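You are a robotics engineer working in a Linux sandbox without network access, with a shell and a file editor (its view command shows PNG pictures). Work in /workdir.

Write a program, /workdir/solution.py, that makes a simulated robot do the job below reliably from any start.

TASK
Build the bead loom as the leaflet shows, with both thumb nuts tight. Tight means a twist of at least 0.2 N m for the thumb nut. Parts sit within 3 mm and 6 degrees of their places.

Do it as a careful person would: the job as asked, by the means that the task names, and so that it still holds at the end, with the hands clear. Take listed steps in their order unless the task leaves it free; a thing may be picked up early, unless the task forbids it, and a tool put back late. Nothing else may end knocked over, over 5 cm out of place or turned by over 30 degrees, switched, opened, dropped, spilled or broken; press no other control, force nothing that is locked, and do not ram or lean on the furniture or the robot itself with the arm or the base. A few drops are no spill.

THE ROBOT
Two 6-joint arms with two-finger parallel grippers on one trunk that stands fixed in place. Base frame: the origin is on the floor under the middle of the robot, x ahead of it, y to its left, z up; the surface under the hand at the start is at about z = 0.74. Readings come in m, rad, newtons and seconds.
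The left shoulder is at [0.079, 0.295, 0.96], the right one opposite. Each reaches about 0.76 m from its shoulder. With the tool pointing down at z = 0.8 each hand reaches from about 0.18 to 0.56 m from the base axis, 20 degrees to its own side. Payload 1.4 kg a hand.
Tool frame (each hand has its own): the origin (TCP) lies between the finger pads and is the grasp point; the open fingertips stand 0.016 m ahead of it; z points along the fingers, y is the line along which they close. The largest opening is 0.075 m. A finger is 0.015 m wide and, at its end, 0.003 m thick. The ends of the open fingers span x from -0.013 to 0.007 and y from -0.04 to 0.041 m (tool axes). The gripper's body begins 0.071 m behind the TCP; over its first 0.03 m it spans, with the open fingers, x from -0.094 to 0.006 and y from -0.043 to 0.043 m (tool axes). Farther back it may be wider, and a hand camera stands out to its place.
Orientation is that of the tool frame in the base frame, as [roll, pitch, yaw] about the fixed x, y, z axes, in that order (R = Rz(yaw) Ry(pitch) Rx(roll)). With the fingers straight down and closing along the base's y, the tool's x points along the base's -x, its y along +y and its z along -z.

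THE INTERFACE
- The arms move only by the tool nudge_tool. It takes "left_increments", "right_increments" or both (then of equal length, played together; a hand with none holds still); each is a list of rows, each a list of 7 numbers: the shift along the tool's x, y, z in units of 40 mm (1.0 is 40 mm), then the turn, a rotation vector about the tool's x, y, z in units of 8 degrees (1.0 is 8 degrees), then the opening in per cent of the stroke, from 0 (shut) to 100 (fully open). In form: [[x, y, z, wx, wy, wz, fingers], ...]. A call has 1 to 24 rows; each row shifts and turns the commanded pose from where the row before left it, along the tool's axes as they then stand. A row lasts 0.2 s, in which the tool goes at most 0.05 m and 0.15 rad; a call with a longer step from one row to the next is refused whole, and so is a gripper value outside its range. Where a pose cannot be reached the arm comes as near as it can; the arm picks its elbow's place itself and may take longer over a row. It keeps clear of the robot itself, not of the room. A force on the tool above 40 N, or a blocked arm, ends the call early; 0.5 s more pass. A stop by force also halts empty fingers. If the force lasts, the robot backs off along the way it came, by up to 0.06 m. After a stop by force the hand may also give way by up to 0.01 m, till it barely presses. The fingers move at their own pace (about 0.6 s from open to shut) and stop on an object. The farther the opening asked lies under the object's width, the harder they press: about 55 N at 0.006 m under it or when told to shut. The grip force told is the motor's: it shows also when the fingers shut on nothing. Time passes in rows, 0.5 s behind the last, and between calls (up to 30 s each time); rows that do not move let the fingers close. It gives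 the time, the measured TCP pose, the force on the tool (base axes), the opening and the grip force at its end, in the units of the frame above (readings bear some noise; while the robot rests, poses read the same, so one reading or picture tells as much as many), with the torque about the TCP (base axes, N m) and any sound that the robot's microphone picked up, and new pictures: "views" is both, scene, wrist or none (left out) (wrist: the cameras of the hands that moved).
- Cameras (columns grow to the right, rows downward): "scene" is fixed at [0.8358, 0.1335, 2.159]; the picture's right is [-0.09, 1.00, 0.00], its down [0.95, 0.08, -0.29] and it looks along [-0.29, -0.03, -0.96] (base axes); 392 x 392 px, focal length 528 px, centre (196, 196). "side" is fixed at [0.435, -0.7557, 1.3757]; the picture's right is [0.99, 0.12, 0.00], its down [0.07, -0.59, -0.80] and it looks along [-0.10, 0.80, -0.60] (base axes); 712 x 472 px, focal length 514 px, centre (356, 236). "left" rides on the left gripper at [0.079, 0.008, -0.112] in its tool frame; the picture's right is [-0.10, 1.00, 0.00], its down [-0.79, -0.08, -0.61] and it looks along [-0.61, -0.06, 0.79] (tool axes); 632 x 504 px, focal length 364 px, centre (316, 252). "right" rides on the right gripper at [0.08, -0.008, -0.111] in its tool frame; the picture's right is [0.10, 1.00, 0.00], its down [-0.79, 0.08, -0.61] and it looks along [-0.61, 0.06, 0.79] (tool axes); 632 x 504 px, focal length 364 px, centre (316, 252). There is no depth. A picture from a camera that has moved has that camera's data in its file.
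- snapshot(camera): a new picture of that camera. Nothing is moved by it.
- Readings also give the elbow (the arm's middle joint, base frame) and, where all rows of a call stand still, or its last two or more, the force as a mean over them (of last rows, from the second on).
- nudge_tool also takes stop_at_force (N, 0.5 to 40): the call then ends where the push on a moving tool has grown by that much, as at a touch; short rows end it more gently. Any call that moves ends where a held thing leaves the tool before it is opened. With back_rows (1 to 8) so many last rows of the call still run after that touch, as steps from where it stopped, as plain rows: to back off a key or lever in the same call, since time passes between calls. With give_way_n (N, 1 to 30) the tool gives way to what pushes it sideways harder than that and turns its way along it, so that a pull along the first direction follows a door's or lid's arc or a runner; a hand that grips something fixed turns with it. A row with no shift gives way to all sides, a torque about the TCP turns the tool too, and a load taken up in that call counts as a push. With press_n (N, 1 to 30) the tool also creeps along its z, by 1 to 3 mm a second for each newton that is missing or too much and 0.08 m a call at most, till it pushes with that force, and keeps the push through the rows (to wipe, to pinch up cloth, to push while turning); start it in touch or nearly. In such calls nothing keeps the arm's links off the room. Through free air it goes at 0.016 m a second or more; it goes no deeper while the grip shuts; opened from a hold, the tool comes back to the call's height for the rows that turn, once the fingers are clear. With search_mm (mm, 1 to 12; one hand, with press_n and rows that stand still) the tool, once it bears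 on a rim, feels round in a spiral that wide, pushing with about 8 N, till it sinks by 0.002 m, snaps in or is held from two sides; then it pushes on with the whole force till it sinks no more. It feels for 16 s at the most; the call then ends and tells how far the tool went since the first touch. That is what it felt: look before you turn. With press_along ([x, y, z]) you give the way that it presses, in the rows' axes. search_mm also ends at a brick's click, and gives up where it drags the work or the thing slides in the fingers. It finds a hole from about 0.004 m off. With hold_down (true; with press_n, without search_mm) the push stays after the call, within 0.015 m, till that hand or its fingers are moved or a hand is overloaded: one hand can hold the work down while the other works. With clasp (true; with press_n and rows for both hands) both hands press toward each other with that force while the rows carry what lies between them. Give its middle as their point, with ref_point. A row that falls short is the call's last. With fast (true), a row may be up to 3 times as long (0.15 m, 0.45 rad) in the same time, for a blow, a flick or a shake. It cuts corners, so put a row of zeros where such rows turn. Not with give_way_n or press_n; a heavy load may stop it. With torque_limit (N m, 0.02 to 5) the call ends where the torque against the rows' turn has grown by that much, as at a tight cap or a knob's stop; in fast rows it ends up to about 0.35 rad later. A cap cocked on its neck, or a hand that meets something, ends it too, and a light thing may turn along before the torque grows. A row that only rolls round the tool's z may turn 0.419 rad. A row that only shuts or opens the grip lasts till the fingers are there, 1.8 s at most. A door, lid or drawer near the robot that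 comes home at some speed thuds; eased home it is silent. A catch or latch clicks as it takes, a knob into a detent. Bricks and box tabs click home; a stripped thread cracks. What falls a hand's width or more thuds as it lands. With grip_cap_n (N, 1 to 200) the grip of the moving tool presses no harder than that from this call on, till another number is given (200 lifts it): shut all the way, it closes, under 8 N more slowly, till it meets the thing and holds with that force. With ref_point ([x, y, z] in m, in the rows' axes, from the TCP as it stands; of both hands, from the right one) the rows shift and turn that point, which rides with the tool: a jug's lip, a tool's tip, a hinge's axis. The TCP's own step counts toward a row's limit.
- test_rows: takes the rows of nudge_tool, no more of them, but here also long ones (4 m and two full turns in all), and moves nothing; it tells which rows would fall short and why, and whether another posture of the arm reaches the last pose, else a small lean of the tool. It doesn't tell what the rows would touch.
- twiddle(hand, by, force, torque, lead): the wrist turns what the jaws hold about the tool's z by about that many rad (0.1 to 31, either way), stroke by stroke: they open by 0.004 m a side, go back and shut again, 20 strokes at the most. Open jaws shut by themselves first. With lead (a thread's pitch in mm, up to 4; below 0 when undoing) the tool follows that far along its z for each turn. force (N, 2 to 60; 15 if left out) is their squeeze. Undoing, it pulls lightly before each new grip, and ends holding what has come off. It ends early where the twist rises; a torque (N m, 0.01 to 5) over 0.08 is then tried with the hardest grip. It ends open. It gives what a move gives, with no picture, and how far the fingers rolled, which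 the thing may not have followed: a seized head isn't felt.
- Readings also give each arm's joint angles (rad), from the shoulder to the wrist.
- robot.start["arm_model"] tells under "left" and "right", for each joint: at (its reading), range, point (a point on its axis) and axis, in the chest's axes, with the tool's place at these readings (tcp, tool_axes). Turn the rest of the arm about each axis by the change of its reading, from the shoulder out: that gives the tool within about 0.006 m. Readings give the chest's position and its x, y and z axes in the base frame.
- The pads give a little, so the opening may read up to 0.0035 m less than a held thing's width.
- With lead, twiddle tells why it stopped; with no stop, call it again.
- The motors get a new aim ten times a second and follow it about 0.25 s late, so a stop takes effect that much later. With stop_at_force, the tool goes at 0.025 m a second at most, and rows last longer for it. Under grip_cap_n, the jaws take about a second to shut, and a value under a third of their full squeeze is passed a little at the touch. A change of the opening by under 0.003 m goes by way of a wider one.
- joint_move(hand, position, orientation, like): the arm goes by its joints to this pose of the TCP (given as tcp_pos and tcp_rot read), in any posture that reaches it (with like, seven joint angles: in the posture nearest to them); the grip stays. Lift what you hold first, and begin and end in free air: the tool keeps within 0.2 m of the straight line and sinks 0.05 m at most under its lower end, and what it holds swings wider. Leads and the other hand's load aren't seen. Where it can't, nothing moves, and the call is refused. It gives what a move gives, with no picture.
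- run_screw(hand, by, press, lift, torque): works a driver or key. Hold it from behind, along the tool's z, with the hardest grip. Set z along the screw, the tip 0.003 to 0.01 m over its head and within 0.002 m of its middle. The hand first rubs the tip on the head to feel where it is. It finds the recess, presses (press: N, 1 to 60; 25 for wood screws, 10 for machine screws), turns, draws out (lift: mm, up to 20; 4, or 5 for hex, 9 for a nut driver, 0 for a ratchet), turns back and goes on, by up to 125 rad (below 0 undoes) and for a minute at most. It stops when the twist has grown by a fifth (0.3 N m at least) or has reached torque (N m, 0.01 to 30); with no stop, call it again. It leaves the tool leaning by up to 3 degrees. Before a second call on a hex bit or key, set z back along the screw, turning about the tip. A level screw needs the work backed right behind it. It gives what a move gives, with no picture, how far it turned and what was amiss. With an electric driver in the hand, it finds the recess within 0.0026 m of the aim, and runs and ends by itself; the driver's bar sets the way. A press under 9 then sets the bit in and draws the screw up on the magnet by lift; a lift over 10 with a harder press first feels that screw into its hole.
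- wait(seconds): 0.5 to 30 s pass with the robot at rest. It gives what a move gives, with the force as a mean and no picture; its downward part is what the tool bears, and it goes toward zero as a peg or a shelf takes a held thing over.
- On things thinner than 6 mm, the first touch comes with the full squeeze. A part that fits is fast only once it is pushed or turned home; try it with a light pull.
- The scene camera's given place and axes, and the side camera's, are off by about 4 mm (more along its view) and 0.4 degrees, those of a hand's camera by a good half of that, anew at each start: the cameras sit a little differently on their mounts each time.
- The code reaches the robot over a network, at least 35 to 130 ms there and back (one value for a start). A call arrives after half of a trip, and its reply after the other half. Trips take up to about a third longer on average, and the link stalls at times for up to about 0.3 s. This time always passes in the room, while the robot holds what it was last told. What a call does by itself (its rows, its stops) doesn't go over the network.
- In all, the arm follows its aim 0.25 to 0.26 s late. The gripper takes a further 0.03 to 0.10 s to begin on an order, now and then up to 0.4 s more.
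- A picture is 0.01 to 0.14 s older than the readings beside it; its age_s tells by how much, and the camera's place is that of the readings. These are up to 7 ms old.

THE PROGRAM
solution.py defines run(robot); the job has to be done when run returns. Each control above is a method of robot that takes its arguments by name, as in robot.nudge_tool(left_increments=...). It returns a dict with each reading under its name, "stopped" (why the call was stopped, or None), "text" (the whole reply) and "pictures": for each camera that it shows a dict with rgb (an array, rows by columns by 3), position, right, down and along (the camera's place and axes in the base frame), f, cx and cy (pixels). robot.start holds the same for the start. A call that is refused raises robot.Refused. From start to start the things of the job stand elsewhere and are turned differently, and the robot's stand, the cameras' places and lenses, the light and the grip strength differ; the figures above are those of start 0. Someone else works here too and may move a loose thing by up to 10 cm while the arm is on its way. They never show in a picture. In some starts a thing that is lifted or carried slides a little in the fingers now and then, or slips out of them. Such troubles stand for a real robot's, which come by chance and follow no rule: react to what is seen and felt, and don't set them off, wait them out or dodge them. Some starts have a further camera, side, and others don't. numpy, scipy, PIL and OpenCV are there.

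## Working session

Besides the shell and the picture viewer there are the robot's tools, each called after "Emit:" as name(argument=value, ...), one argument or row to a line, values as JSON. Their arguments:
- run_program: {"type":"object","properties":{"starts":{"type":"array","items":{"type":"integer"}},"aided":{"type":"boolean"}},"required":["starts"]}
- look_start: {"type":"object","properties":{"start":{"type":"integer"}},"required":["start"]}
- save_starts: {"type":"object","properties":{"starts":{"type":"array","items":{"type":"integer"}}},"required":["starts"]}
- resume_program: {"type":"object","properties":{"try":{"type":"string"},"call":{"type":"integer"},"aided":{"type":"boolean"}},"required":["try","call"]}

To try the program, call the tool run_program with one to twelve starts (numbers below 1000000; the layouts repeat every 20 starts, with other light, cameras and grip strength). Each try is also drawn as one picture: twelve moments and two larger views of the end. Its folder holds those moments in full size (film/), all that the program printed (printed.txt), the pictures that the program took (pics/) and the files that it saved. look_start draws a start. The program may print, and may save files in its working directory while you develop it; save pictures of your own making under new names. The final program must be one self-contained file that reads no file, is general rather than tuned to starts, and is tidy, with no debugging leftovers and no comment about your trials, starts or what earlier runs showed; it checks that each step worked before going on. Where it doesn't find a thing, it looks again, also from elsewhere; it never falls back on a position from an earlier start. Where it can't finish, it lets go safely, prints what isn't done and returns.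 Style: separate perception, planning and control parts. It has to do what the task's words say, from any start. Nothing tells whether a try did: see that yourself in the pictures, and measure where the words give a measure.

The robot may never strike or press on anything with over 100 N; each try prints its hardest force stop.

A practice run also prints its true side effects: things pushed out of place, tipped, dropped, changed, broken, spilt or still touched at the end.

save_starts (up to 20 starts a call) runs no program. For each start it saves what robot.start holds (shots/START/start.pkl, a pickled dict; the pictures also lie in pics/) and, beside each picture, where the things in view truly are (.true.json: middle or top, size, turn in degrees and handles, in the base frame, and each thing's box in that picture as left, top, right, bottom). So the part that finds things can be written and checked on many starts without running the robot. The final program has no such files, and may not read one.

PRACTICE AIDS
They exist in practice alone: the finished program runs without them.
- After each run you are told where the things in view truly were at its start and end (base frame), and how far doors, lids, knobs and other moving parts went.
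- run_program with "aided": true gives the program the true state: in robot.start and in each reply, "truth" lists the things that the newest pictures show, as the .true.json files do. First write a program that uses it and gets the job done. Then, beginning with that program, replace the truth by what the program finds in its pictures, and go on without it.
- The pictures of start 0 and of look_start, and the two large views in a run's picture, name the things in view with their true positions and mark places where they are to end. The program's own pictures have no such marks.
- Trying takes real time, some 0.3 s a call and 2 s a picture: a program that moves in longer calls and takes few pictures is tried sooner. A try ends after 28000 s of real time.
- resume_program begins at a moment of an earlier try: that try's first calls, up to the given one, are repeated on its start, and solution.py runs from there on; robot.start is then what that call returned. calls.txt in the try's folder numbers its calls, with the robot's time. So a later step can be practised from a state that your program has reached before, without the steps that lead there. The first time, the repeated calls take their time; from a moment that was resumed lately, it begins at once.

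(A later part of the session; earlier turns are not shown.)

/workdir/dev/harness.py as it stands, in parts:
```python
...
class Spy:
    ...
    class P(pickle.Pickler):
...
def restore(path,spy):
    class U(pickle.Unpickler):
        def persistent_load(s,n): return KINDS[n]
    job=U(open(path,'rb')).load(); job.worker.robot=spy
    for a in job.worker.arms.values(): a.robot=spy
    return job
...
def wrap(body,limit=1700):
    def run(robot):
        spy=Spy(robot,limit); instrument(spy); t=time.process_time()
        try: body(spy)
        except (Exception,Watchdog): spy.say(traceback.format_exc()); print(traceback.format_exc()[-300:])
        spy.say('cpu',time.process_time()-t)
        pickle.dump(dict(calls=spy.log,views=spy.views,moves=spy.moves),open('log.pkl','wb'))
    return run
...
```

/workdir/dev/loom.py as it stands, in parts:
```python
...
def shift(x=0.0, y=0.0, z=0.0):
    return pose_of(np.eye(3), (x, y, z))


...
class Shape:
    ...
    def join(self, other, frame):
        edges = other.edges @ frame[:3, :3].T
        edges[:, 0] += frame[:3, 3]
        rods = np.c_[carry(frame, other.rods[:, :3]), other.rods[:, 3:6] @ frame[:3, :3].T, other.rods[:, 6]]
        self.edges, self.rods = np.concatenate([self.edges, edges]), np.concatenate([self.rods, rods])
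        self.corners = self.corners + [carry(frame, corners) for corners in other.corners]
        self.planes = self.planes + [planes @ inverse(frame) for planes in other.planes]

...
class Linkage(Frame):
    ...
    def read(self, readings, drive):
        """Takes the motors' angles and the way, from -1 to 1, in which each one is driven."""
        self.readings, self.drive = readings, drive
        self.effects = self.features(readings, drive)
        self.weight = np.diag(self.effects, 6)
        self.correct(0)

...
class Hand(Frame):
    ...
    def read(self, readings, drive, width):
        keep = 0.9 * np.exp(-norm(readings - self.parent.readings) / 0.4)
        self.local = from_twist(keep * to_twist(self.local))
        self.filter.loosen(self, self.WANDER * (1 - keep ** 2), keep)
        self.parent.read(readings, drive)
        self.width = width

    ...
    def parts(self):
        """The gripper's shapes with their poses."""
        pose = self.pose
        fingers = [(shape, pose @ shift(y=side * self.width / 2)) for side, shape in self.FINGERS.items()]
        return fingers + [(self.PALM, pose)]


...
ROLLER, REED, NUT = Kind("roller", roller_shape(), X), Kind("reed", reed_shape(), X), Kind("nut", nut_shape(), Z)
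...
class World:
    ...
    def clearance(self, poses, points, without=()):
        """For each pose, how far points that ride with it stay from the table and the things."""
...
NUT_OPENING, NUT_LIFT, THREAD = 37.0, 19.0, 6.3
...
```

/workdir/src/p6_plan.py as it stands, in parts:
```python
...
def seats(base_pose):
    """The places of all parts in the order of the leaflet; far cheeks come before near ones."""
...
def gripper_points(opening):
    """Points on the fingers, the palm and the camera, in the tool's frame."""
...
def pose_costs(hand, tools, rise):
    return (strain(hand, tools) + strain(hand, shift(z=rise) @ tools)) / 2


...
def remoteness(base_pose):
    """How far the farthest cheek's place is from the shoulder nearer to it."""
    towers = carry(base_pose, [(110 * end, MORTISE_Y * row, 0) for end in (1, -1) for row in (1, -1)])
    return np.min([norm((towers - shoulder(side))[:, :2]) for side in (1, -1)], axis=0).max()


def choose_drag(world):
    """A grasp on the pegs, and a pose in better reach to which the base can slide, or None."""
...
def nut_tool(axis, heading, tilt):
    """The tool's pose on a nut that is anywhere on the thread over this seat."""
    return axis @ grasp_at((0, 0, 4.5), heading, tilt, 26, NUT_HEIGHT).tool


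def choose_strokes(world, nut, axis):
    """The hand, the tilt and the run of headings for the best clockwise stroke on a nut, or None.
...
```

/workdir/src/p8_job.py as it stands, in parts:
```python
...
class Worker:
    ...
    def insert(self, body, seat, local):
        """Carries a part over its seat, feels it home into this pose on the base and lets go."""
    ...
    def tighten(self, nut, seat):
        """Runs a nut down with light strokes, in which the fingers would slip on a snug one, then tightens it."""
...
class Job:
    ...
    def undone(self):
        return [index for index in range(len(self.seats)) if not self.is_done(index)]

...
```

```bash
cd /workdir && sed -n 70,140p dev/harness.py; ls dev | tr '\n' ' '; cat dev/glare_stub.py
```

```text
        q0,c0=self.readings,self.command; play(self,commands,*a,**k)
        spy.moves.append((spy.n,self.name,sys._getframe(2).f_code.co_name,q0,c0,np.array(commands),self.readings,self.hand.width))
    Arm.play=play2
    step=Job.step
    def step2(self,i):
        checkpoint(self,spy); step(self,i)
    Job.step=step2
def checkpoint(job,spy):
    w=job.worker; r=w.robot; w.robot=None; rep={}
    for a in w.arms.values(): a.robot=None; rep[a]=a.reply; a.reply={**a.reply,'pictures':{}}
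    class P(pickle.Pickler):
        def persistent_id(s,o): return o.name if isinstance(o,Kind) else None
    P(open('ck_%03d.pkl'%spy.n,'wb')).dump(job)
    w.robot=r
    for a in w.arms.values(): a.robot=r; a.reply=rep[a]
def restore(path,spy):
    class U(pickle.Unpickler):
        def persistent_load(s,n): return KINDS[n]
    job=U(open(path,'rb')).load(); job.worker.robot=spy
    for a in job.worker.arms.values(): a.robot=spy
    return job
def start_number(): return int(re.search(r'start(\d+)',os.getcwd()).group(1))
def wrap(body,limit=1700):
    def run(robot):
        spy=Spy(robot,limit); instrument(spy); t=time.process_time()
        try: body(spy)
        except (Exception,Watchdog): spy.say(traceback.format_exc()); print(traceback.format_exc()[-300:])
        spy.say('cpu',time.process_time()-t)
        pickle.dump(dict(calls=spy.log,views=spy.views,moves=spy.moves),open('log.pkl','wb'))
    return run
def inject(spy,plan):
    "dev only: plan = {(kind name, nth travel with it): fraction of the route}; opens the fingers there to practise finding fallen parts"
    travel=Worker.travel; count=Counter()
    def travel2(self,arm,goal,look=True):
        held=self.world.held(arm.hand)
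        if held:
            count[held[0].kind.name]+=1; f=plan.get((held[0].kind.name,count[held[0].kind.name]))
            if f is not None:
                path=route(self.world,arm.hand,goal); arm.follow(path[:max(1,int(len(path)*f))])
                arm.reset(); arm.set_opening(arm.hand.width+12); arm.set_opening(0); spy.say('INJECT',held[0].kind.name,held[0].pose[:3,3])
                raise Trouble('the part left the hand')
        travel(self,arm,goal,look)
    Worker.travel=travel2
__pycache__ a.txt b.txt ba.pkl ba.py build.py collect.py e61.py e62.py e64.py e68.py e70.py e71.py e73.py ed.py final.py final_v1.py find_0.pkl find_10.pkl glare_stub.py harness.py inject.json kin.py kin0.py leads.npy lg.py lint.py loom.py m.py models.py off.py pl.py sm.py stub.py survey.pkl survey_stub.py t1.py t10.py t11.py t12.py t13.py t14.py t15.py t16.py t17.py t18.py t19.py t2.py t20.py t21.py t22.py t23.py t24.py t25.py t26.py t27.py t3.py t30.py t31.py t4.py t40.py t41.py t42.py t43.py t44.py t45.py t46.py t47.py t48.py t49.py t5.py t50.py t51.py t52.py t53.py t54.py t55.py t56.py t57.py t6.py t60.py t63.py t65.py t66.py t67.py t69.py t7.py t72.py t74.py t75.py t8.py t9.py vis.py vz.py import sys; sys.path.insert(0,'/workdir/dev')
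from harness import *
LEVEL={142:380,143:380,144:330,145:150,146:380}
def body(spy):
    init=View.__init__; gains={}
    def init2(self,picture,camera):
        rgb=picture['rgb']
        g=gains.setdefault(camera,LEVEL.get(start_number(),0)/np.percentile(rgb[:330,:,0],80 if camera.parent else 90))
        init(self,picture|{'rgb':np.clip(rgb*g,0,255).astype(np.uint8)} if g else picture,camera)
    View.__init__=init2
    loom.run(spy)
run=wrap(body,3200)
```

```bash
cd /workdir && cat > solution.py <<'EOF'
import sys; sys.path.insert(0,'/workdir/dev')
from harness import *
def body(spy):
    job=restore('/workdir/runs/039_start142/ck_473.pkl',spy); w=job.worker
    for a in w.arms.values(): a.read(spy.start,a.command)
    for k in range(2):
        w.tighten(job.parts[6],job.seats[6])
run=wrap(body,3200)
EOF
```

```text
(no output)
```

Emit:
resume_program(
  try="039_start142",
  call=473,
  aided=true,
)

```text
start 142: the program ran to its end; ended at 1141 s after 0 calls; force stops 0; side effects: none; picture: runs/040_start142/film.png
truly, at the start (base frame, m): loom base middle [0.56, -0.043, 0.766], turned 5.0 degrees; loom cheek middle [0.485, 0.21, 0.785], turned -28.0 degrees; loom cheek middle [0.462, 0.168, 0.785], turned -28.0 degrees; warp roller middle [0.535, 0.343, 0.76], turned -113.0 degrees; spring reed middle [0.516, 0.298, 0.76], turned -113.0 degrees; clamp bar middle [0.37, 0.298, 0.745], turned 8.0 degrees; teal thread spool middle [0.363, -0.225, 0.758], turned 133.0 degrees; loom cheek middle [0.466, -0.208, 0.785], turned 0.0 degrees; loom cheek middle [0.466, -0.256, 0.785], turned 0.0 degrees; warp roller middle [0.647, -0.214, 0.76], turned -77.0 degrees; spring reed middle [0.657, -0.261, 0.76], turned -77.0 degrees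; clamp bar middle [0.542, -0.292, 0.745], turned 1.0 degrees; red thread spool middle [0.639, 0.169, 0.758], turned 124.0 degrees; thumb nut middle [0.426, 0.339, 0.747], turned 163.0 degrees; thumb nut middle [0.469, -0.158, 0.747], turned 91.0 degrees; roller rest middle [0.526, 0.321, 0.751], turned -113.0 degrees
truly, at the end (base frame, m): loom base middle [0.505, 0.0, 0.766], turned 31.0 degrees; loom cheek middle [0.383, -0.02, 0.787], turned -149.0 degrees; loom cheek middle [0.583, 0.098, 0.787], turned 31.0 degrees; warp roller middle [0.535, 0.343, 0.76], turned -113.0 degrees; spring reed middle [0.516, 0.298, 0.76], turned -113.0 degrees; clamp bar middle [0.576, 0.043, 0.775], turned 29.0 degrees; teal thread spool middle [0.363, -0.225, 0.758], turned 133.0 degrees; loom cheek middle [0.628, 0.021, 0.787], turned 31.0 degrees; loom cheek middle [0.428, -0.098, 0.787], turned -149.0 degrees; warp roller middle [0.647, -0.214, 0.76], turned -77.0 degrees; spring reed middle [0.657, -0.261, 0.76], turned -77.0 degrees; clamp bar middle [0.435, -0.042, 0.775], turned -149.0 degrees; red thread spool middle [0.639, 0.169, 0.758], turned 124.0 degrees; thumb nut middle [0.576, 0.042, 0.787], turned 79.0 degrees; thumb nut middle [0.469, -0.158, 0.747], turned 91.0 degrees; cheek stand middle [0.481, 0.185, 0.748], turned -29.0 degrees
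y(spy)
         ~~~~^^^^^
  File "solution.py", line 7, in body
    w.tighten(job.parts[6],job.seats[6])
    ~~~~~~~~~^^^^^^^^^^^^^^^^^^^^^^^^^^^
  File "/workdir/dev/loom.py", line 2027, in tighten
    raise Trouble("no hand has room to turn the nut")
loom.Trouble: no hand has room to turn the nut
```

```bash
cd /workdir && sed -n 1,351p src/p6_plan.py
```

```text
# ==================================================================================================
# Planning: where the parts go, how they are grasped and along which way they are carried
# ==================================================================================================

Seat = namedtuple("Seat", "kind local depth")  # a pose on the base, and the height over it of the first touch
Grasp = namedtuple("Grasp", "tool width depth cost")  # the tool's pose on the part, and the height that frees it
Plan = namedtuple("Plan", "cost hand body grasp gap key")  # gap is the room by each finger; key names the plan
Stage = namedtuple("Stage", "cost plan pose")  # a way to take a part, and a pose to put it down in
Rake = namedtuple("Rake", "cost hand body tool pull")

NUT_OPENING, NUT_LIFT, THREAD = 37.0, 19.0, 6.3
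RELAY = 7  # the cost of laying a part down and taking it again
TILTS, BACK_TILTS = (0, 10, 20, 30, 38, 45, 51), (-15, -27, -35)
# Places from which the left hand surveys the table: x, y, z, heading and tilt.
LOOKOUTS = [(340, 130, 1010, -10, 15), (250, 110, 990, -25, 6), (380, 70, 980, -55, 15),
            (420, 200, 990, -20, 28), (420, 430, 995, 12, 25), (275, 440, 1000, 20, 6), (285, 390, 990, -55, 5)]
MORE_LOOKOUTS = [(270, 500, 990, 55, 8), (440, 470, 960, 35, 25), (450, 300, 970, 0, 30), (300, 300, 970, -20, 4),
                 (440, 130, 960, -25, 30), (400, 100, 950, -45, 15), (260, 60, 950, -45, 4), (440, 340, 960, 90, 0),
                 (480, 180, 960, 0, 40), (225, 380, 1000, 0, 0)]


def parking_pose(side):
    return shift(230, 500 * side, 1000) @ aim(45 * side, 6)


def lookouts(hand, places):
    return [shift(x, hand.side * y, z) @ aim(hand.side * heading, tilt) for x, y, z, heading, tilt in places]


def off_centre(tool, point):
    """A measure of how badly the camera of a tool at this pose sees a point past the fingers."""
    sight = carry(inverse(tool), point) - CAMERA_PLACE
    return np.arccos(unit(sight) @ unit(np.array([-0.3, 0, 1]))) + norm(sight) / 800


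def close_views(world, point, count=3):
    """Hands and tool poses that show a point well, each from another side."""
    target, views = CAMERA_PLACE + 280 * unit(np.array([-0.35, 0, 1])), []
    angles = np.array(list(itertools.product(range(-120, 121, 20), (0, 12, 24, 36, 48))))
    tools = np.array([shift(*point) @ aim(heading, tilt) @ shift(*-target) for heading, tilt in angles])
    costs = (angles[:, 1] / 25) ** 2 + np.maximum(26 - world.clearance(tools, gripper_points(FULL_OPENING)), 0)
    costs = np.array([costs + strain(hand, tools) for hand in world.hands.values()])
    while len(views) < count and costs.min() < 12:
        row, column = np.unravel_index(costs.argmin(), costs.shape)
        views.append((list(world.hands.values())[row], tools[column]))
        costs[:, np.abs(angles[:, 0] - angles[column, 0]) < 50] = np.inf
    return views


def seats(base_pose):
    """The places of all parts in the order of the leaflet; far cheeks come before near ones."""
    left = np.sign(base_pose[1, 0]) or 1
    far = np.sign(base_pose[0, 1]) or 1
    ends, across = (left, -left), turn(Z, np.pi / 2)

    def at(end, x, y, z):
        return shift(end * x, y, BASE_TOP + z) @ turn(Z, np.pi * (end < 0))

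    return ([Seat(CHEEK, at(end, MORTISE_X, row * MORTISE_Y, 0.4), 12.5) for end in ends for row in (far, -far)]
            + [Seat(BAR, at(end, STUD_X, 0, 12.9) @ across, 22.5) for end in ends]
            + [Seat(NUT, at(end, STUD_X, 0, 22.7 + THREAD), 7.0) for end in ends]
            + [Seat(ROLLER, at(end, MORTISE_X + 21.1, 0, 34.2) @ across, 25.0) for end in ends]
            + [Seat(REED, at(end, MORTISE_X - 15, 0, 61.3) @ across, 17.0) for end in ends]
            + [Seat(kind, at(end, PEG_X, 0, 0.5), 31.5) for kind, end in zip((TEAL, RED), ends)])


def is_seated(world, body, seat):
    """Tells whether a part is within 3 mm and 6 degrees of its seat; a nut may be anywhere on the thread."""
    kind, local = body.kind, inverse(world.base.pose @ seat.local) @ body.pose
    offset, axis = carry(local, kind.middle) - kind.middle, X if kind.axis is None else kind.axis
    offset[2] -= np.clip(offset[2], -THREAD, 0) * (kind is NUT)
    cosine = axis @ local[:3, :3] @ axis
    cosine = min(cosine if kind in (CHEEK, NUT) else abs(cosine), local[2, 2] if kind.axis is None else 1)
    return norm(offset) < 3 and cosine > np.cos(6 * DEG)


def grasp_at(point, heading, tilt, width, top, cost=0.0):
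    """The fingertips reach down to this point of a part whose top is at that height."""
    tips = 8 * np.cos(tilt * DEG) + 6.5 * abs(np.sin(tilt * DEG))
    tool = shift(*point) @ turn(Z, heading * DEG) @ shift(z=tips) @ aim(0, tilt) @ shift(-0.5, 0, -8)
    return Grasp(tool, width, top - point[2], cost + ((tilt - 15) / 25) ** 2)


def fallen_grasps(stance, point, level, headings, width, top, tilts=TILTS + BACK_TILTS):
    """Grasps on a part that lies in this stance, with the fingertips at that level by one of its points."""
    grasps = [grasp_at((*carry(stance, point)[:2], level), heading, tilt, width, top)
              for heading in headings for tilt in tilts]
    return [grasp._replace(tool=inverse(stance) @ grasp.tool, cost=2 + grasp.cost / 4) for grasp in grasps]


def rod_grasps(radius):
    return [grasp_at((x, 0, z), 0, tilt, 2 * radius, radius, abs(x) / 20 + (z > -5))
            for x in (-22, -10, 0, 10) for z in (-8, -4) for tilt in TILTS]


GRASPS = {
    BASE: [grasp_at((0, 7 * np.sin(tilt * DEG), 22), 90, tilt, 2 * PEG_X + 7, PEG_TOP) for tilt in TILTS],
    CHEEK: [grasp_at((-15, 0, 52), heading, tilt, 30, 72) for heading in (90, -90) for tilt in TILTS]
    + [grasp_at((-12, 0, 42), heading, tilt, 12, 72, 1.5) for heading in (0, 180) for tilt in TILTS]
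    + [grasp for side in STANCES[CHEEK][1:] for grasp in fallen_grasps(side, (-15, 0, 62), 2, (90, -90), 30, 12)
       + fallen_grasps(side, (0, 0, -9), 2, (90, -90), 40, 12, (-15, 10, 30))
       + fallen_grasps(side, (-47, 0, 6), 2, (0, 180), 12, 12, (-15, 10, 30))],
    BAR: [grasp_at((x, 0, 2), 0, tilt, 22, BAR_HEIGHT, abs(x) / 30) for x in (-22, -14, -7, 0, 7) for tilt in TILTS],
    ROLLER: rod_grasps(11),
    REED: rod_grasps(6),
    NUT: [grasp_at((0, 0, 2.5), 0, tilt, 26, NUT_HEIGHT) for tilt in TILTS]
    + [grasp_at((x, 0, 2.5), 0, 51, 26, NUT_HEIGHT, -x / 2) for x in (-4, -7)]
    + fallen_grasps(STANCES[NUT][1], (0, 0, 8), 6, (0, 180), 26, 26)
    + fallen_grasps(STANCES[NUT][2], (0, 0, 8), 2, (0,), 26, NUT_HEIGHT, (38, 45)),
    TEAL: [grasp_at((0, 0, 17), 0, tilt, 34, 36) for tilt in TILTS]
    + [grasp_at((x, 0, 20), 0, 57, 34, 36, -x / 2) for x in (0, -5, -9)]
    + fallen_grasps(STANCES[TEAL][1], (0, 0, 20), 9, (0, 180), 34, 34),
}
GRASPS[RED] = GRASPS[TEAL]


def symmetries(kind):
    """The turns that leave a part looking the same, and what each costs in a grasp."""
    count = 1 if kind is CHEEK else 24 if kind.axis is Z else 2
    rolls = (0, 15, -15, 30, -30, 45, -45) if kind.axis is X else (0,)
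    flips = [SAME, shift(*2 * kind.middle) @ turn(X, np.pi)] if kind in (TEAL, RED) else [SAME]
    choices = list(itertools.product(flips, range(count), rolls))
    turns = np.array([flip @ turn(Z, 2 * np.pi * k / count) @ turn(X, roll * DEG) for flip, k, roll in choices])
    return turns, np.array([(roll / 20) ** 2 for _, _, roll in choices])


def upward(tool):
    """The steepest direction in which open fingers leave a part without brushing it."""
    return unit(Z - tool[:3, 1] * tool[2, 1])


def gripper_points(opening):
    """Points on the fingers, the palm and the camera, in the tool's frame."""
    points = []
    for z in (16, 12, 8, 3, -2, -8, -15, -22, -30, -38, -46, -54, -62):
        low, thick = (np.interp(-z, -FINGER[:, 0], column) for column in FINGER.T[1:])
        for x in np.linspace(low, FINGER_BACK, 3 + int(-low / 9)):
            points += [(x, side * (opening / 2 + y), z) for side in (1, -1) for y in (0, thick)]
    points += itertools.product(*(np.linspace(*span, count) for span, count in zip(PALM, (7, 7, 2))))
    points += [(x, y, z) for x, z in CAMERA_OUTLINE for y in np.linspace(-28, 28, 6)]
    return np.array(points, float)


def crowding(gaps):
    return np.where(gaps > 1, (np.maximum(9 - gaps, 0) / 3) ** 2, np.inf)


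def strain(hand, tools):
    """How awkward each tool pose is for the arm; infinite where it is out of reach."""
    q = hand.parent.true_angles(tools) - hand.parent.terms[:6]
    margin = np.minimum(q - JOINT_LOW, JOINT_HIGH - q).min(-1)
    bend = q[..., 2] - np.arctan2(FOREARM[1], FOREARM[0])
    cost = (np.maximum(0.9 - bend, 0) / 0.3) ** 2 + (np.maximum(0.6 - bend, 0) / 0.12) ** 2
    cost += (np.maximum(0.4 - margin, 0) / 0.15) ** 2 + 0.1 * q[..., 5] ** 2 + 2 * (q[..., 4] - np.pi / 2) ** 2
    return np.where((margin > 0.08) & (bend > 0.22), cost, np.inf)


def pose_costs(hand, tools, rise):
    return (strain(hand, tools) + strain(hand, shift(z=rise) @ tools)) / 2


def grasp_costs(world, kind, poses, tool, opening, rise, without):
    """For each hand, and each of these poses of a part, the cost of having the tool at that pose on it."""
    tools, target = poses @ tool, carry(inverse(tool), kind.middle)
    reach = np.array([pose_costs(hand, tools, rise) for hand in world.hands.values()])
    usable = np.isfinite(reach).any(0)
    if usable.any():
        hidden = world.clearance(tools[usable], np.linspace(CAMERA_PLACE, target, 24)[:-3], without) < 0
        reach[:, usable] += crowding(world.clearance(tools[usable], gripper_points(opening), without)) + 1.5 * hidden
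    return reach


def cheapest(plans):
    return min((plan for plan in plans if plan.cost < np.inf), key=lambda plan: plan.cost, default=None)


def pick_plans(world, body):
    """For each hand and grasp, the best way to take a part where it is.

    Where the fingers find no room, their tips may wedge in between the part and what it lies against,
    or push a like part aside.
    """
    turns, extra = symmetries(body.kind)
    plans, itself = {}, [body] * (body.kind is not BASE)
    alike = [other for other in world.bodies if other.kind is body.kind and other.parent is not world.base]
    for gap, without, penalty in ((8, itself, 0), (5, itself, 1.5), (2.5, itself, 6), (-2, itself, 15), (4, alike, 25)):
        if gap < 5 and any(plan.cost < penalty for plan in plans.values()):
            break
        for index, grasp in enumerate(GRASPS[body.kind]):
            opening, rise = grasp.width + 2 * gap, grasp.depth + 22
            costs = grasp_costs(world, body.kind, body.pose @ turns, grasp.tool, opening, rise, without)
            for hand, row in zip(world.hands.values(), costs + extra + penalty + grasp.cost):
                if row.min() < plans.get((hand, index), (np.inf,))[0]:
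                    turned = grasp._replace(tool=turns[row.argmin()] @ grasp.tool)
                    plans[hand, index] = Plan(row.min(), hand, body, turned, max(gap, 2.5), (body, hand, index))
    return plans


def place_costs(world, seat, without):
    """For each hand and grasp, the cost of putting a part into a seat. A cheek held from its face may swivel."""
    turns, extra = symmetries(seat.kind)
    poses, result = world.base.pose @ seat.local @ turns, {}
    for index, grasp in enumerate(GRASPS[seat.kind]):
        costs = grasp_costs(world, seat.kind, poses, grasp.tool, grasp.width + 6, seat.depth + 20, without)
        costs += 2 * extra + 20 * (seat.kind is CHEEK and grasp.tool[2, 2] > -0.6)
        result.update({(hand, index): row.min() for hand, row in zip(world.hands.values(), costs)})
    return result


def choose_pick(world, bodies, open_seats, setbacks):
    """Shares like parts out among their seats. Returns the part for the first seat, and its plan or None.

    setbacks holds an extra cost for the plans that have been tried.
    """
    picks = [pick_plans(world, body) for body in bodies]
    table = [[cheapest(plan._replace(cost=plan.cost + places[key] + setbacks[plan.key]) for key, plan in plans.items())
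              for plans in picks] for places in (place_costs(world, seat, bodies) for seat in open_seats)]
    costs = np.array([[min(plan.cost, 60) if plan else 60 for plan in row] for row in table])
    chosen = linear_sum_assignment(costs * np.linspace(1.05, 1, len(costs))[:, None])[1][0]
    return bodies[chosen], table[0][chosen] if costs[0, chosen] < 60 else None


def choose_place(world, body, seat):
    """The best of the like poses on the base for a part in a hand, or None."""
    hand, (turns, _) = body.parent, symmetries(body.kind)
    tools = world.base.pose @ seat.local @ turns @ inverse(body.local)
    costs = pose_costs(hand, tools, seat.depth + 20) + 4 * tools[:, 2, 1] ** 2 / 0.1
    gaps = world.clearance(tools, gripper_points(hand.width + 6), [body])
    costs += crowding(np.where(gaps > -3, np.maximum(gaps, 1.1), gaps))
    sight = np.linspace(CAMERA_PLACE, carry(body.local, body.kind.middle), 24)[:-3]
    costs += 1.5 * (world.clearance(tools, sight, [body]) < 0)
    return seat.local @ turns[costs.argmin()] if np.isfinite(costs.min()) else None


def free_spots(world, body, count=5):
    """Places on the table, well apart and in easy reach, with room to put a part down."""
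    spots = np.mgrid[300:561:20, -460:461:20, TABLE:TABLE + 1].reshape(3, -1).T
    ring = np.array([(*point, 6) for radius in (10, 30, 50, 70, 90) for point in circle(radius, radius // 3)])
    poses = np.array([shift(*spot) for spot in spots])
    room = sum(world.clearance(poses, ring[norm(ring[:, :2]) < radius], [body]) > 8 for radius in (35, 55, 75, 95))
    merits = 100 * room - np.abs(spots[:, 0] - 430) - np.abs(np.abs(spots[:, 1]) - 150) / 4
    merits, chosen = merits * (world.overhang(spots) < -body.kind.radius / 2 - 15), []
    while len(chosen) < count and merits.max() > body.kind.radius:
        chosen.append(spots[merits.argmax()])
        merits[norm(spots - chosen[-1]) < 90] = 0
    return chosen


def staging_poses(world, body):
    """Poses in all of a part's stances in which it has room on the table."""
    kind = body.kind
    lies = [turn(Z, heading * DEG) @ shift(*-carry(stance, kind.middle)[:2]) @ stance for stance in STANCES[kind]
            for heading in range(0, 360, 360 if is_round(kind, stance) else 30)]
    poses = np.reshape([shift(*spot) @ lie for spot in free_spots(world, body) for lie in lies], (-1, 4, 4))
    return poses[world.clearance(shift(z=3) @ poses, kind.shape.edges[::3, 0], [body]) > 8]


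def choose_stage(world, body, plans, seat):
    """The best of these ways to hold a part for laying it down, or None.

    If a seat is given, the part has to get there afterwards, at once or by being laid down once more.
    """
    kind, (turns, extra), hands = body.kind, symmetries(body.kind), list(world.hands.values())
    poses = staging_poses(world, body)[:, None] @ turns
    if not len(poses):
        return None

    def costs(grasp):
        found = grasp_costs(world, kind, poses.reshape(-1, 4, 4), grasp.tool, grasp.width + 12, 30, [body])
        return found.reshape(len(hands), *poses.shape[:2]) + extra

    onward, stages = np.zeros(len(poses)), []
    if seat:
        places = place_costs(world, seat, [body])
        seating = np.array([[[places[hand, index]] for hand in hands] for index in range(len(GRASPS[kind]))])
        holding = np.array([costs(grasp).min(2) + grasp.cost for grasp in GRASPS[kind]])
        relaying = (holding + (holding + seating).min((0, 1))).min(2, keepdims=True) + RELAY
        onward = (holding + np.minimum(seating, relaying)).min((0, 1))
    for plan in sorted(plans, key=lambda plan: plan.cost)[:20]:
        table = plan.cost + costs(plan.grasp)[hands.index(plan.hand)] + onward[:, None]
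        stages.append(Stage(table.min() + RELAY, plan, poses.reshape(-1, 4, 4)[table.argmin()]))
    return cheapest(stages)


def remoteness(base_pose):
    """How far the farthest cheek's place is from the shoulder nearer to it."""
    towers = carry(base_pose, [(110 * end, MORTISE_Y * row, 0) for end in (1, -1) for row in (1, -1)])
    return np.min([norm((towers - shoulder(side))[:, :2]) for side in (1, -1)], axis=0).max()


def choose_drag(world):
    """A grasp on the pegs, and a pose in better reach to which the base can slide, or None."""
    base, without = world.base, [world.base] + world.held(world.base)
    outline = base.kind.shape.edges[:, 0]
    outline, goals = outline[outline[:, 2] == 0][::3] + 6 * Z, []
    for x, y, angle in itertools.product(range(-160, 1, 20), range(-100, 101, 20), range(-90, 91, 10)):
        goal = shift(x, y) @ base.pose @ turn(Z, angle * DEG)
        cost = max(remoteness(goal), 540) + 50 * goal[0, 0] ** 2 + 0.1 * separation(base.pose, goal, 100)
        if remoteness(goal) < remoteness(base.pose) - 15 and world.overhang(carry(goal, outline)).max() < 25:
            goals.append((cost, goal))

    def dragging(plan, tools):
        gaps = world.clearance(tools, gripper_points(plan.grasp.width), without)
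        return plan._replace(cost=plan.cost + (strain(plan.hand, tools) + crowding(gaps - 12)).max())

    plans = pick_plans(world, base).values()
    for _, goal in sorted(goals, key=lambda item: item[0]):
        path = np.array(between(base.pose, goal, 8))
        if world.clearance(path[-1:], outline, without)[0] > 12 and world.clearance(path, outline, without).min() > 10:
            if plan := cheapest(dragging(plan, path @ plan.grasp.tool) for plan in plans):
                return plan, goal
    return None


def choose_rake(world, body):
    """The best way for shut fingers to reach over a low part's far edge and draw it nearer, or None.

    A round part slides off a finger unless its flat side faces the pull.
    """
    corners, points, rakes = carry(body.pose, body.kind.hull), gripper_points(0), []
    sides, top = ConvexHull(corners[:, :2]).equations, corners[:, 2].max()
    ends, rolls = ((0,), (90, -90)) if body.kind.axis is Z else ((-30, 30), (0, 45, -45, 70, -70, 90, -90))
    leans = list(itertools.product(range(20, 71, 5), rolls))
    for hand, end, veer in itertools.product(world.hands.values(), ends, (0, 15, -15, 30, -30)):
        spot = carry(body.pose, body.kind.middle + end * X)
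        x, y, _ = spot - shoulder(hand.side)
        heading = turn(Z, np.arctan2(y, x) + veer * DEG)
        way = heading[:3, 0]
        edge = np.min(-(sides @ [*spot[:2], 1]) / np.maximum(sides[:, :2] @ way[:2], 1e-6))
        tip, tools = np.r_[spot[:2], top - 7] + (edge + 6) * way, []
        for lean, roll in leans:
            tool = heading @ turn(Y, -lean * DEG) @ turn(Z, roll * DEG) @ DOWN
            tools.append(shift(*tip - min(carry(tool, points[points[:, 2] > 15]), key=lambda point: point[2])) @ tool)
        tools = np.array(tools)
        costs = pose_costs(hand, tools, 22) + (veer / 30) ** 2 + (np.array(leans)[:, 0] / 30) ** 2
        costs += crowding(world.clearance(tools, points, [body]))
        for length in (25, 45, 65):
            moved = shift(*-length * way)
            astray = world.overhang(carry(moved, spot)) > max(world.overhang(spot), 10)
            if astray or world.clearance(moved[None], corners + 3 * Z, [body])[0] < 4:
                break
            costs += crowding(world.clearance(moved @ tools, points, [body])) / 2
            rakes.append(Rake(costs.min() - length / 10, hand, body, tools[costs.argmin()], -length * way))
    return cheapest(rakes)


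def nut_tool(axis, heading, tilt):
    """The tool's pose on a nut that is anywhere on the thread over this seat."""
    return axis @ grasp_at((0, 0, 4.5), heading, tilt, 26, NUT_HEIGHT).tool
```

```bash
cd /workdir && grep -h "drag \|strokes" runs/03[0249]_*/log.txt | awk '{print}' | cut -c1-110 | grep -v dragged | head -5; for r in runs/03[0249]_*; do echo -n "$(basename $r): "; grep -h "\] drag \|\] strokes" $r/log.txt | sed 's/^\[[^]]*\] //' | tr '\n' '|' | cut -c1-200; echo; done
```

```text
[167 373s] strokes left 20 320 160
[250 589s] strokes left 20 495 335
[166 373s] strokes left 20 350 180
[219 549s] strokes left 20 320 160
[258 630s] strokes left 20 510 350
030_start120: strokes left 20 320 160|strokes left 20 495 335|

030_start121: strokes left 20 350 180|strokes left 20 320 160|strokes left 20 510 350|strokes left 20 510 350|strokes left 20 510 350|strokes left 20 510 350|

030_start122: drag right 7.34 [[  1.   -0.3   0.  516.6]|drag left 5.00 [[  0.7  -0.7   0.  502.5]|strokes left 25 330 260|strokes right 20 255 95|

030_start123: strokes left 20 320 160|strokes right 20 540 420|

030_start124: strokes left 20 320 160|strokes right 20 200 40|

030_start125: strokes left 20 320 160|strokes right 20 520 420|

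030_start126: strokes left 20 320 160|strokes right 20 200 40|

030_start127: strokes left 20 320 160|strokes right 20 200 40|

032_start128: strokes left 20 320 160|strokes right 25 510 435|

032_start129: strokes left 20 320 160|strokes right 20 200 40|

032_start130: strokes left 20 320 160|strokes right 20 200 40|

032_start131: strokes left 20 320 160|strokes right 20 200 40|

032_start132: strokes left 20 320 160|strokes left 20 495 330|

032_start133: strokes left 20 320 160|strokes left 20 500 340|

032_start134: strokes left 20 320 160|strokes right 20 200 40|

032_start135: strokes left 20 320 160|strokes left 20 495 330|

032_start136: strokes left 20 320 160|strokes right 25 510 435|

032_start137: strokes left 20 320 160|strokes right 20 200 40|

032_start138: strokes left 20 320 160|strokes right 20 200 40|

032_start139: strokes left 20 290 140|strokes right 30 500 445|

034_start140: strokes left 20 320 160|strokes left 20 495 345|

034_start141: strokes left 20 320 160|strokes left 20 510 350|

039_start142: drag right 7.12 [[  1.   -0.3   0.  503.1]|drag left 6.67 [[  0.7  -0.7   0.  489.3]|strokes right 35 385 340|strokes right 20 265 105|

039_start143: strokes left 20 320 160|strokes right 20 540 420|

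039_start144: strokes left 20 320 160|strokes right 20 200 40|

039_start145: strokes left 20 320 160|strokes right 20 520 420|

039_start146: strokes left 20 320 160|strokes right 20 200 40|

039_start2005: strokes left 20 320 160|strokes right 20 520 420|
```

```bash
cd /workdir && grep -n "drag\|TROUBLE\|found loom\|found base" runs/039_start142/log.txt | cut -c1-170 | head -30; cat > dev/t76.py <<'EOF'
import sys; sys.path.insert(0,'/workdir/dev')
from harness import *
import glob
class S: pass
for run in ['039_start142','030_start122','032_start139','032_start128','032_start136','030_start125','039_start143']:
    cks=sorted(glob.glob(f'/workdir/runs/{run}/ck_*.pkl'))
    for ck in cks:
        try: job=restore(ck,None)
        except Exception as e: print(run,'cannot',e); break
        if job.undone()[0]==6: break
    else: continue
    w=job.world; P=w.base.pose
    print(run,P[:2,3],np.degrees(np.arctan2(P[1,0],P[0,0])),'remote',remoteness(P),'shifts',job.shifts[w.base])
    for i in (6,7):
        t=time.process_time(); s=choose_strokes(w,None,P@shift(z=-THREAD)@job.seats[i].local)
        print('   ',s and (s[0].name,s[1],s[2][0],s[2][-1]),'%.2fs'%(time.process_time()-t))
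    t=time.process_time(); d=choose_drag(w); print('   drag',d and (d[0].hand.name,d[0].cost,d[1][:2,3],np.degrees(np.arctan2(d[1][1,0],d[1][0,0])),remoteness(d[1])),'%.2fs'%(time.process_time()-t))
EOF
python dev/t76.py
```

```text
7:[5 18s] found base [541.  -31.6 740. ] 4.92
60:[85 277s] drag right 7.12 [[  1.   -0.3   0.  503.1]
71:[95 300s] found base [529.6 -36.5 740. ] 8.59
73:[95 300s] dragged [ 5.6 -5.7 -0.2  0.1 -0.1 -1.7] [('base', [0.547, -0.047, 0.766], 8.0)]
74:[96 303s] found base [509.6 -37.7 740. ] 14.07
76:[96 303s] dragged [ 5.2 -6.3 -0.2  0.1 -0.2 -1.9] [('base', [0.527, -0.047, 0.766], 13.0)]
110:[123 362s] drag left 6.67 [[  0.7  -0.7   0.  489.3]
117:[134 389s] found base [501.1 -25.1 740. ] 20.89
119:[134 389s] dragged [-3.8 -5.1 -0.3 -0.  -0.  -4.1] [('base', [0.517, -0.034, 0.766], 19.0)]
120:[135 392s] found base [492.7  -5.6 740. ] 30.92
122:[135 392s] dragged [-7.4 -5.  -0.2 -0.  -0.  -7.5] [('base', [0.51, -0.016, 0.766], 25.0)]
123:[136 396s] found base [485.7  10.9 740. ] 40.32
125:[136 396s] dragged [-10.5  -6.6  -0.2  -0.1   0.  -11.4] [('base', [0.504, 0.0, 0.766], 31.0)]
039_start142 [486.   10.8] 31.693435036329113 remote 606.510108841612 shifts 2
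    ('right', 35, np.int64(385), np.int64(340)) 0.87s
    ('right', 20, np.int64(265), np.int64(105)) 0.86s
   drag None 0.39s
030_start122 [497.5   9.2] 39.56552814505053 remote 607.2797765991838 shifts 2
    ('left', 25, np.int64(330), np.int64(260)) 0.86s
    ('right', 20, np.int64(260), np.int64(100)) 0.88s
   drag None 0.38s
032_start139 [547.  -33.6] -64.51993063007309 remote 604.4134193167423 shifts 0
    ('left', 20, np.int64(290), np.int64(140)) 0.88s
    ('right', 25, np.int64(490), np.int64(405)) 0.87s
   drag ('right', np.float64(1.508062710678348), array([507. , -33.6]), np.float64(-84.51987540444755), np.float64(529.1209835912643)) 0.24s
032_start128 [518.7  26. ] 90.75988492747281 remote 549.6776139124973 shifts 0
    ('left', 20, np.int64(320), np.int64(160)) 0.88s
    ('right', 25, np.int64(150), np.int64(75)) 0.88s
   drag ('left', np.float64(1.5704777791180922), array([498.7,   6. ]), np.float64(90.75988492747281), np.float64(523.5201057396152)) 0.24s
032_start136 [518.1  68.4] 95.53748846729833 remote 577.0347298941662 shifts 0
    ('left', 20, np.int64(320), np.int64(160)) 0.89s
    ('right', 25, np.int64(150), np.int64(75)) 0.88s
   drag ('left', np.float64(1.204174385164267), array([498.1,  68.4]), np.float64(85.5375564882361), np.float64(538.6868714188308)) 0.25s
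030_start125 [526.8  22.2] 95.5267151317711 remote 565.4788209623283 shifts 0
    ('left', 20, np.int64(320), np.int64(160)) 0.91s
    ('right', 20, np.int64(520), np.int64(420)) 0.89s
   drag ('left', np.float64(1.8394125784762665), array([506.8,   2.2]), np.float64(95.5267151317711), np.float64(539.4429651245259)) 0.25s
039_start143 [519.   43.6] 90.11456921433845 remote 555.7850576924617 shifts 0
    ('left', 20, np.int64(320), np.int64(160)) 0.90s
    ('right', 20, np.int64(540), np.int64(420)) 0.89s
   drag ('left', np.float64(1.7221663491029116), array([499. ,  43.6]), np.float64(90.11456921433845), np.float64(537.7052027145177)) 0.26s
```

```bash
cd /workdir && cat > dev/t77.py <<'EOF'
import sys; sys.path.insert(0,'/workdir/dev')
from harness import *
job=restore('/workdir/runs/039_start142/ck_254.pkl',None); w=job.world; P=w.base.pose
axis=P@shift(z=-THREAD)@job.seats[6].local
headings=np.arange(440,219,-10)
print(' '*14,' '.join('%4d'%h for h in headings))
for tilt in (15,20,25,30,35,40,45):
    tools=np.array([nut_tool(axis,h,tilt) for h in headings])
    shut,wide,lifted=(w.clearance(shift(z=lift)@tools,gripper_points(o),[b for b in w.bodies if b.kind is NUT]) for o,lift in ((26,0),(NUT_OPENING,0),(NUT_OPENING,NUT_LIFT)))
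    for n,a in (('shut',shut),('wide',wide),('lift',lifted),*[(h.name,pose_costs(h,tools,NUT_LIFT+5)) for h in w.hands.values()]): print('%3d %10s'%(tilt,n),' '.join('%4.1f'%min(v,99) for v in a))
EOF
python dev/t77.py; ls shots/2/pics
```

```text
                440  430  420  410  400  390  380  370  360  350  340  330  320  310  300  290  280  270  260  250  240  230  220
 15       shut  5.5  5.5  5.5  5.5  5.5  3.8  5.5  5.5  5.5  5.5  5.5  4.0  5.6  5.6  5.6  5.6  5.6  5.6  4.8  4.0  5.5  5.5  5.5
 15       wide  7.1  5.6  5.5  5.3  3.7  3.8  3.5  4.8  5.5  4.1  2.9  4.0  3.8  5.6  5.6  5.6  7.1  7.7  4.0  4.0  2.7  4.8  5.5
 15       lift 15.8 15.8 12.0 11.0 10.3  7.0  8.6 10.9 11.6 10.5  7.9  6.7 10.7 10.7 12.8 15.9 15.8 14.6 13.2  9.9  7.5  7.8 10.9
 15       left 99.0 99.0 99.0 99.0 99.0 99.0 99.0 99.0 99.0 99.0 99.0 99.0 99.0 99.0 99.0 99.0 99.0 99.0 99.0 99.0 99.0 99.0 99.0
 15      right 99.0 99.0 99.0 99.0 99.0 99.0 99.0 99.0 99.0 99.0 99.0 99.0 99.0 99.0 99.0 99.0 99.0 99.0 99.0 99.0 99.0 99.0 99.0
 20       shut  5.5  5.5  5.5  5.5  5.5  5.5  5.5  5.5  5.5  5.5  5.5  5.5  5.6  5.6  5.6  5.6  5.6  5.6  5.5  5.5  5.5  5.5  5.5
 20       wide  7.3  5.9  5.5  3.1  5.5  5.5  4.9  5.5  5.5  5.5  4.7  5.5  5.6  3.6  5.6  5.9  7.3  7.7  6.9  5.6  5.1  4.6  5.5
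 20       lift 15.8 13.6 10.0 10.0  9.2  8.7  9.3 11.3 11.7 10.8  8.6  8.5  9.7  9.7 10.8 14.3 15.8 16.2 15.2 11.8  9.3  8.4 10.7
 20       left 99.0 99.0 99.0 99.0 99.0 99.0 99.0 99.0 99.0 99.0 99.0 99.0 99.0 99.0 99.0 99.0 99.0 99.0 99.0 99.0 99.0 99.0 99.0
 20      right 99.0 99.0 99.0 99.0 99.0 99.0 99.0 99.0 99.0 99.0 99.0 99.0 99.0 99.0 99.0 99.0 99.0 99.0 99.0 99.0 99.0 99.0 99.0
 25       shut  5.5  4.7  4.2  5.0  5.5  5.5  5.5  5.5  5.5  5.5  5.5  5.5  5.6  5.2  4.0  5.4  5.6  5.5  5.5  5.5  5.5  5.5  5.5
 25       wide  7.4  4.2  3.5  1.3  3.9  5.5  5.5  5.5  5.5  5.5  5.5  5.5  4.5  1.5  4.0  4.0  7.4  7.7  7.0  5.8  5.6  5.5  5.5
 25       lift 15.8 11.6  8.8  8.8  8.2 10.6 10.1 11.9 12.4 11.2 10.4 10.4  8.5  8.5  8.8 12.3 15.6 16.1 15.8 13.9 11.2 10.4 10.4
 25       left 99.0 99.0 99.0 99.0 99.0 99.0 99.0 99.0 99.0 99.0 99.0  9.3  5.2  3.7  3.4  4.2  6.8 99.0 99.0 99.0 99.0 99.0 99.0
 25      right 99.0 99.0 99.0 99.0 99.0 99.0 99.0 99.0 99.0 99.0 99.0 99.0 99.0 99.0 99.0 99.0 99.0 99.0 99.0 99.0 99.0 99.0 99.0
 30       shut  5.5  2.0  2.0  5.5  5.5  5.5  5.5  5.5  5.5  5.5  5.5  5.5  5.5  5.6  1.8  2.3  5.6  5.5  5.5  5.5  5.5  5.5  5.5
 30       wide  4.7  2.0  1.2  2.9  5.1  5.5  5.5  5.5  5.5  5.5  5.5  5.5  5.3  3.1  1.8  1.8  5.4  7.7  7.2  6.1  5.6  5.5  5.5
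 30       lift 13.8  9.6  7.2  7.2  8.4 10.3 11.6 11.5 12.8 12.0 12.0 10.8  8.5  6.9  7.1 10.3 13.8 15.5 15.9 15.9 13.2 12.0 12.0
 30       left 99.0 99.0 99.0 99.0 99.0 99.0 99.0 99.0 99.0  9.5  2.4  0.9  0.5  0.3  0.3  0.4  0.7  1.4  4.8 99.0 99.0 99.0 99.0
 30      right 99.0 99.0 99.0 99.0 99.0 99.0 99.0 99.0 99.0 99.0 99.0 99.0 99.0 99.0 99.0 99.0 99.0 99.0 99.0 99.0 99.0 99.0 99.0
 35       shut  2.7 -0.5  1.4  5.0  5.5  5.5  5.5  5.5  5.5  5.5  5.5  5.5  5.5  5.2  1.6 -0.6  3.3  5.5  5.5  5.5  5.5  5.5  5.5
 35       wide  1.7  0.3 -0.9  1.8  4.2  5.5  5.5  5.5  5.5  5.5  5.5  5.5  4.8  2.3 -0.6  0.1  2.3  5.8  7.3  6.4  5.6  5.5  5.5
 35       lift 12.0  7.9  5.4  5.4  9.4  9.6 11.5 13.0 13.1 13.1 12.2 10.1  9.6  5.2  5.4  8.5 11.7 13.0 16.0 16.0 15.3 11.7 11.5
 35       left 99.0 99.0 99.0 99.0 99.0 99.0 99.0 99.0 99.0  1.9  0.7  0.2  0.1  0.0  0.0  0.1  0.2  0.4  1.1  4.8 99.0 99.0 99.0
 35      right 99.0 99.0 99.0 99.0 99.0  5.5  2.0  1.2  1.1  1.6  3.7 99.0 99.0 99.0 99.0 99.0 99.0 99.0 99.0 99.0 99.0 99.0 99.0
 40       shut  1.4 -3.4  1.6  5.5  5.5  5.5  5.5  5.5  5.5  5.5  5.5  5.5  5.5  5.6  1.4 -3.3  1.2  2.6  3.3  5.5  4.7  2.6  4.6
 40       wide  0.6 -0.7 -1.9  2.3  4.8  5.5  5.5  5.5  5.5  5.5  5.5  5.5  5.0  2.4 -1.8 -0.9  0.8  2.6  4.2  6.7  5.6  2.6  2.6
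 40       lift  9.5  6.3  3.4  5.4  8.4 11.0 10.8 13.6 13.1 13.2 11.5 11.2  8.1  5.6  3.9  6.9  9.2 10.7 14.4 15.3 14.6  9.3  9.3
 40       left 99.0 99.0 99.0 99.0 99.0 99.0 99.0 99.0  4.0  1.0  0.4  0.2  0.1  0.0  0.0  0.1  0.2  0.4  0.7  1.7 99.0 99.0 99.0
 40      right 99.0 99.0 99.0 99.0  2.6  0.8  0.3  0.1  0.1  0.2  0.6  1.5  9.3 99.0 99.0 99.0 99.0 99.0 99.0 99.0 99.0 99.0 99.0
 45       shut  0.9 -4.1  1.4  5.5  5.5  5.5  5.5  5.5  5.5  5.5  5.5  5.5  5.5  5.5  1.6 -3.9  0.8 -1.1  0.2  4.3  3.2 -1.0  2.6
 45       wide -1.0 -1.6 -1.2  1.9  4.1  5.5  5.5  5.5  5.5  5.5  5.5  5.5  4.4  2.5 -1.3 -1.8 -1.0 -1.1  1.4  4.6  5.2  0.0 -1.1
 45       lift  6.8  4.8  1.9  5.7  8.4 10.6 12.2 13.3 11.8 12.9 12.0 11.3  9.1  6.2  2.5  5.4  6.6  8.6 12.2 12.2 12.3  7.3  6.6
 45       left 99.0 99.0 99.0 99.0 99.0 99.0 99.0 99.0  1.9  0.8  0.5  0.3  0.1  0.0  0.0  0.1  0.2  0.5  0.7  1.3  6.2 99.0 99.0
 45      right 99.0 99.0 99.0  3.8  0.9  0.3  0.1  0.0  0.0  0.1  0.3  0.6  1.9 99.0 99.0 99.0 99.0 99.0 99.0 99.0 99.0 99.0 99.0
000_left.json
000_left.png
000_left.true.json
000_right.json
000_right.png
000_right.true.json
000_scene.json
000_scene.png
000_scene.true.json
000_side.json
000_side.png
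000_side.true.json
```

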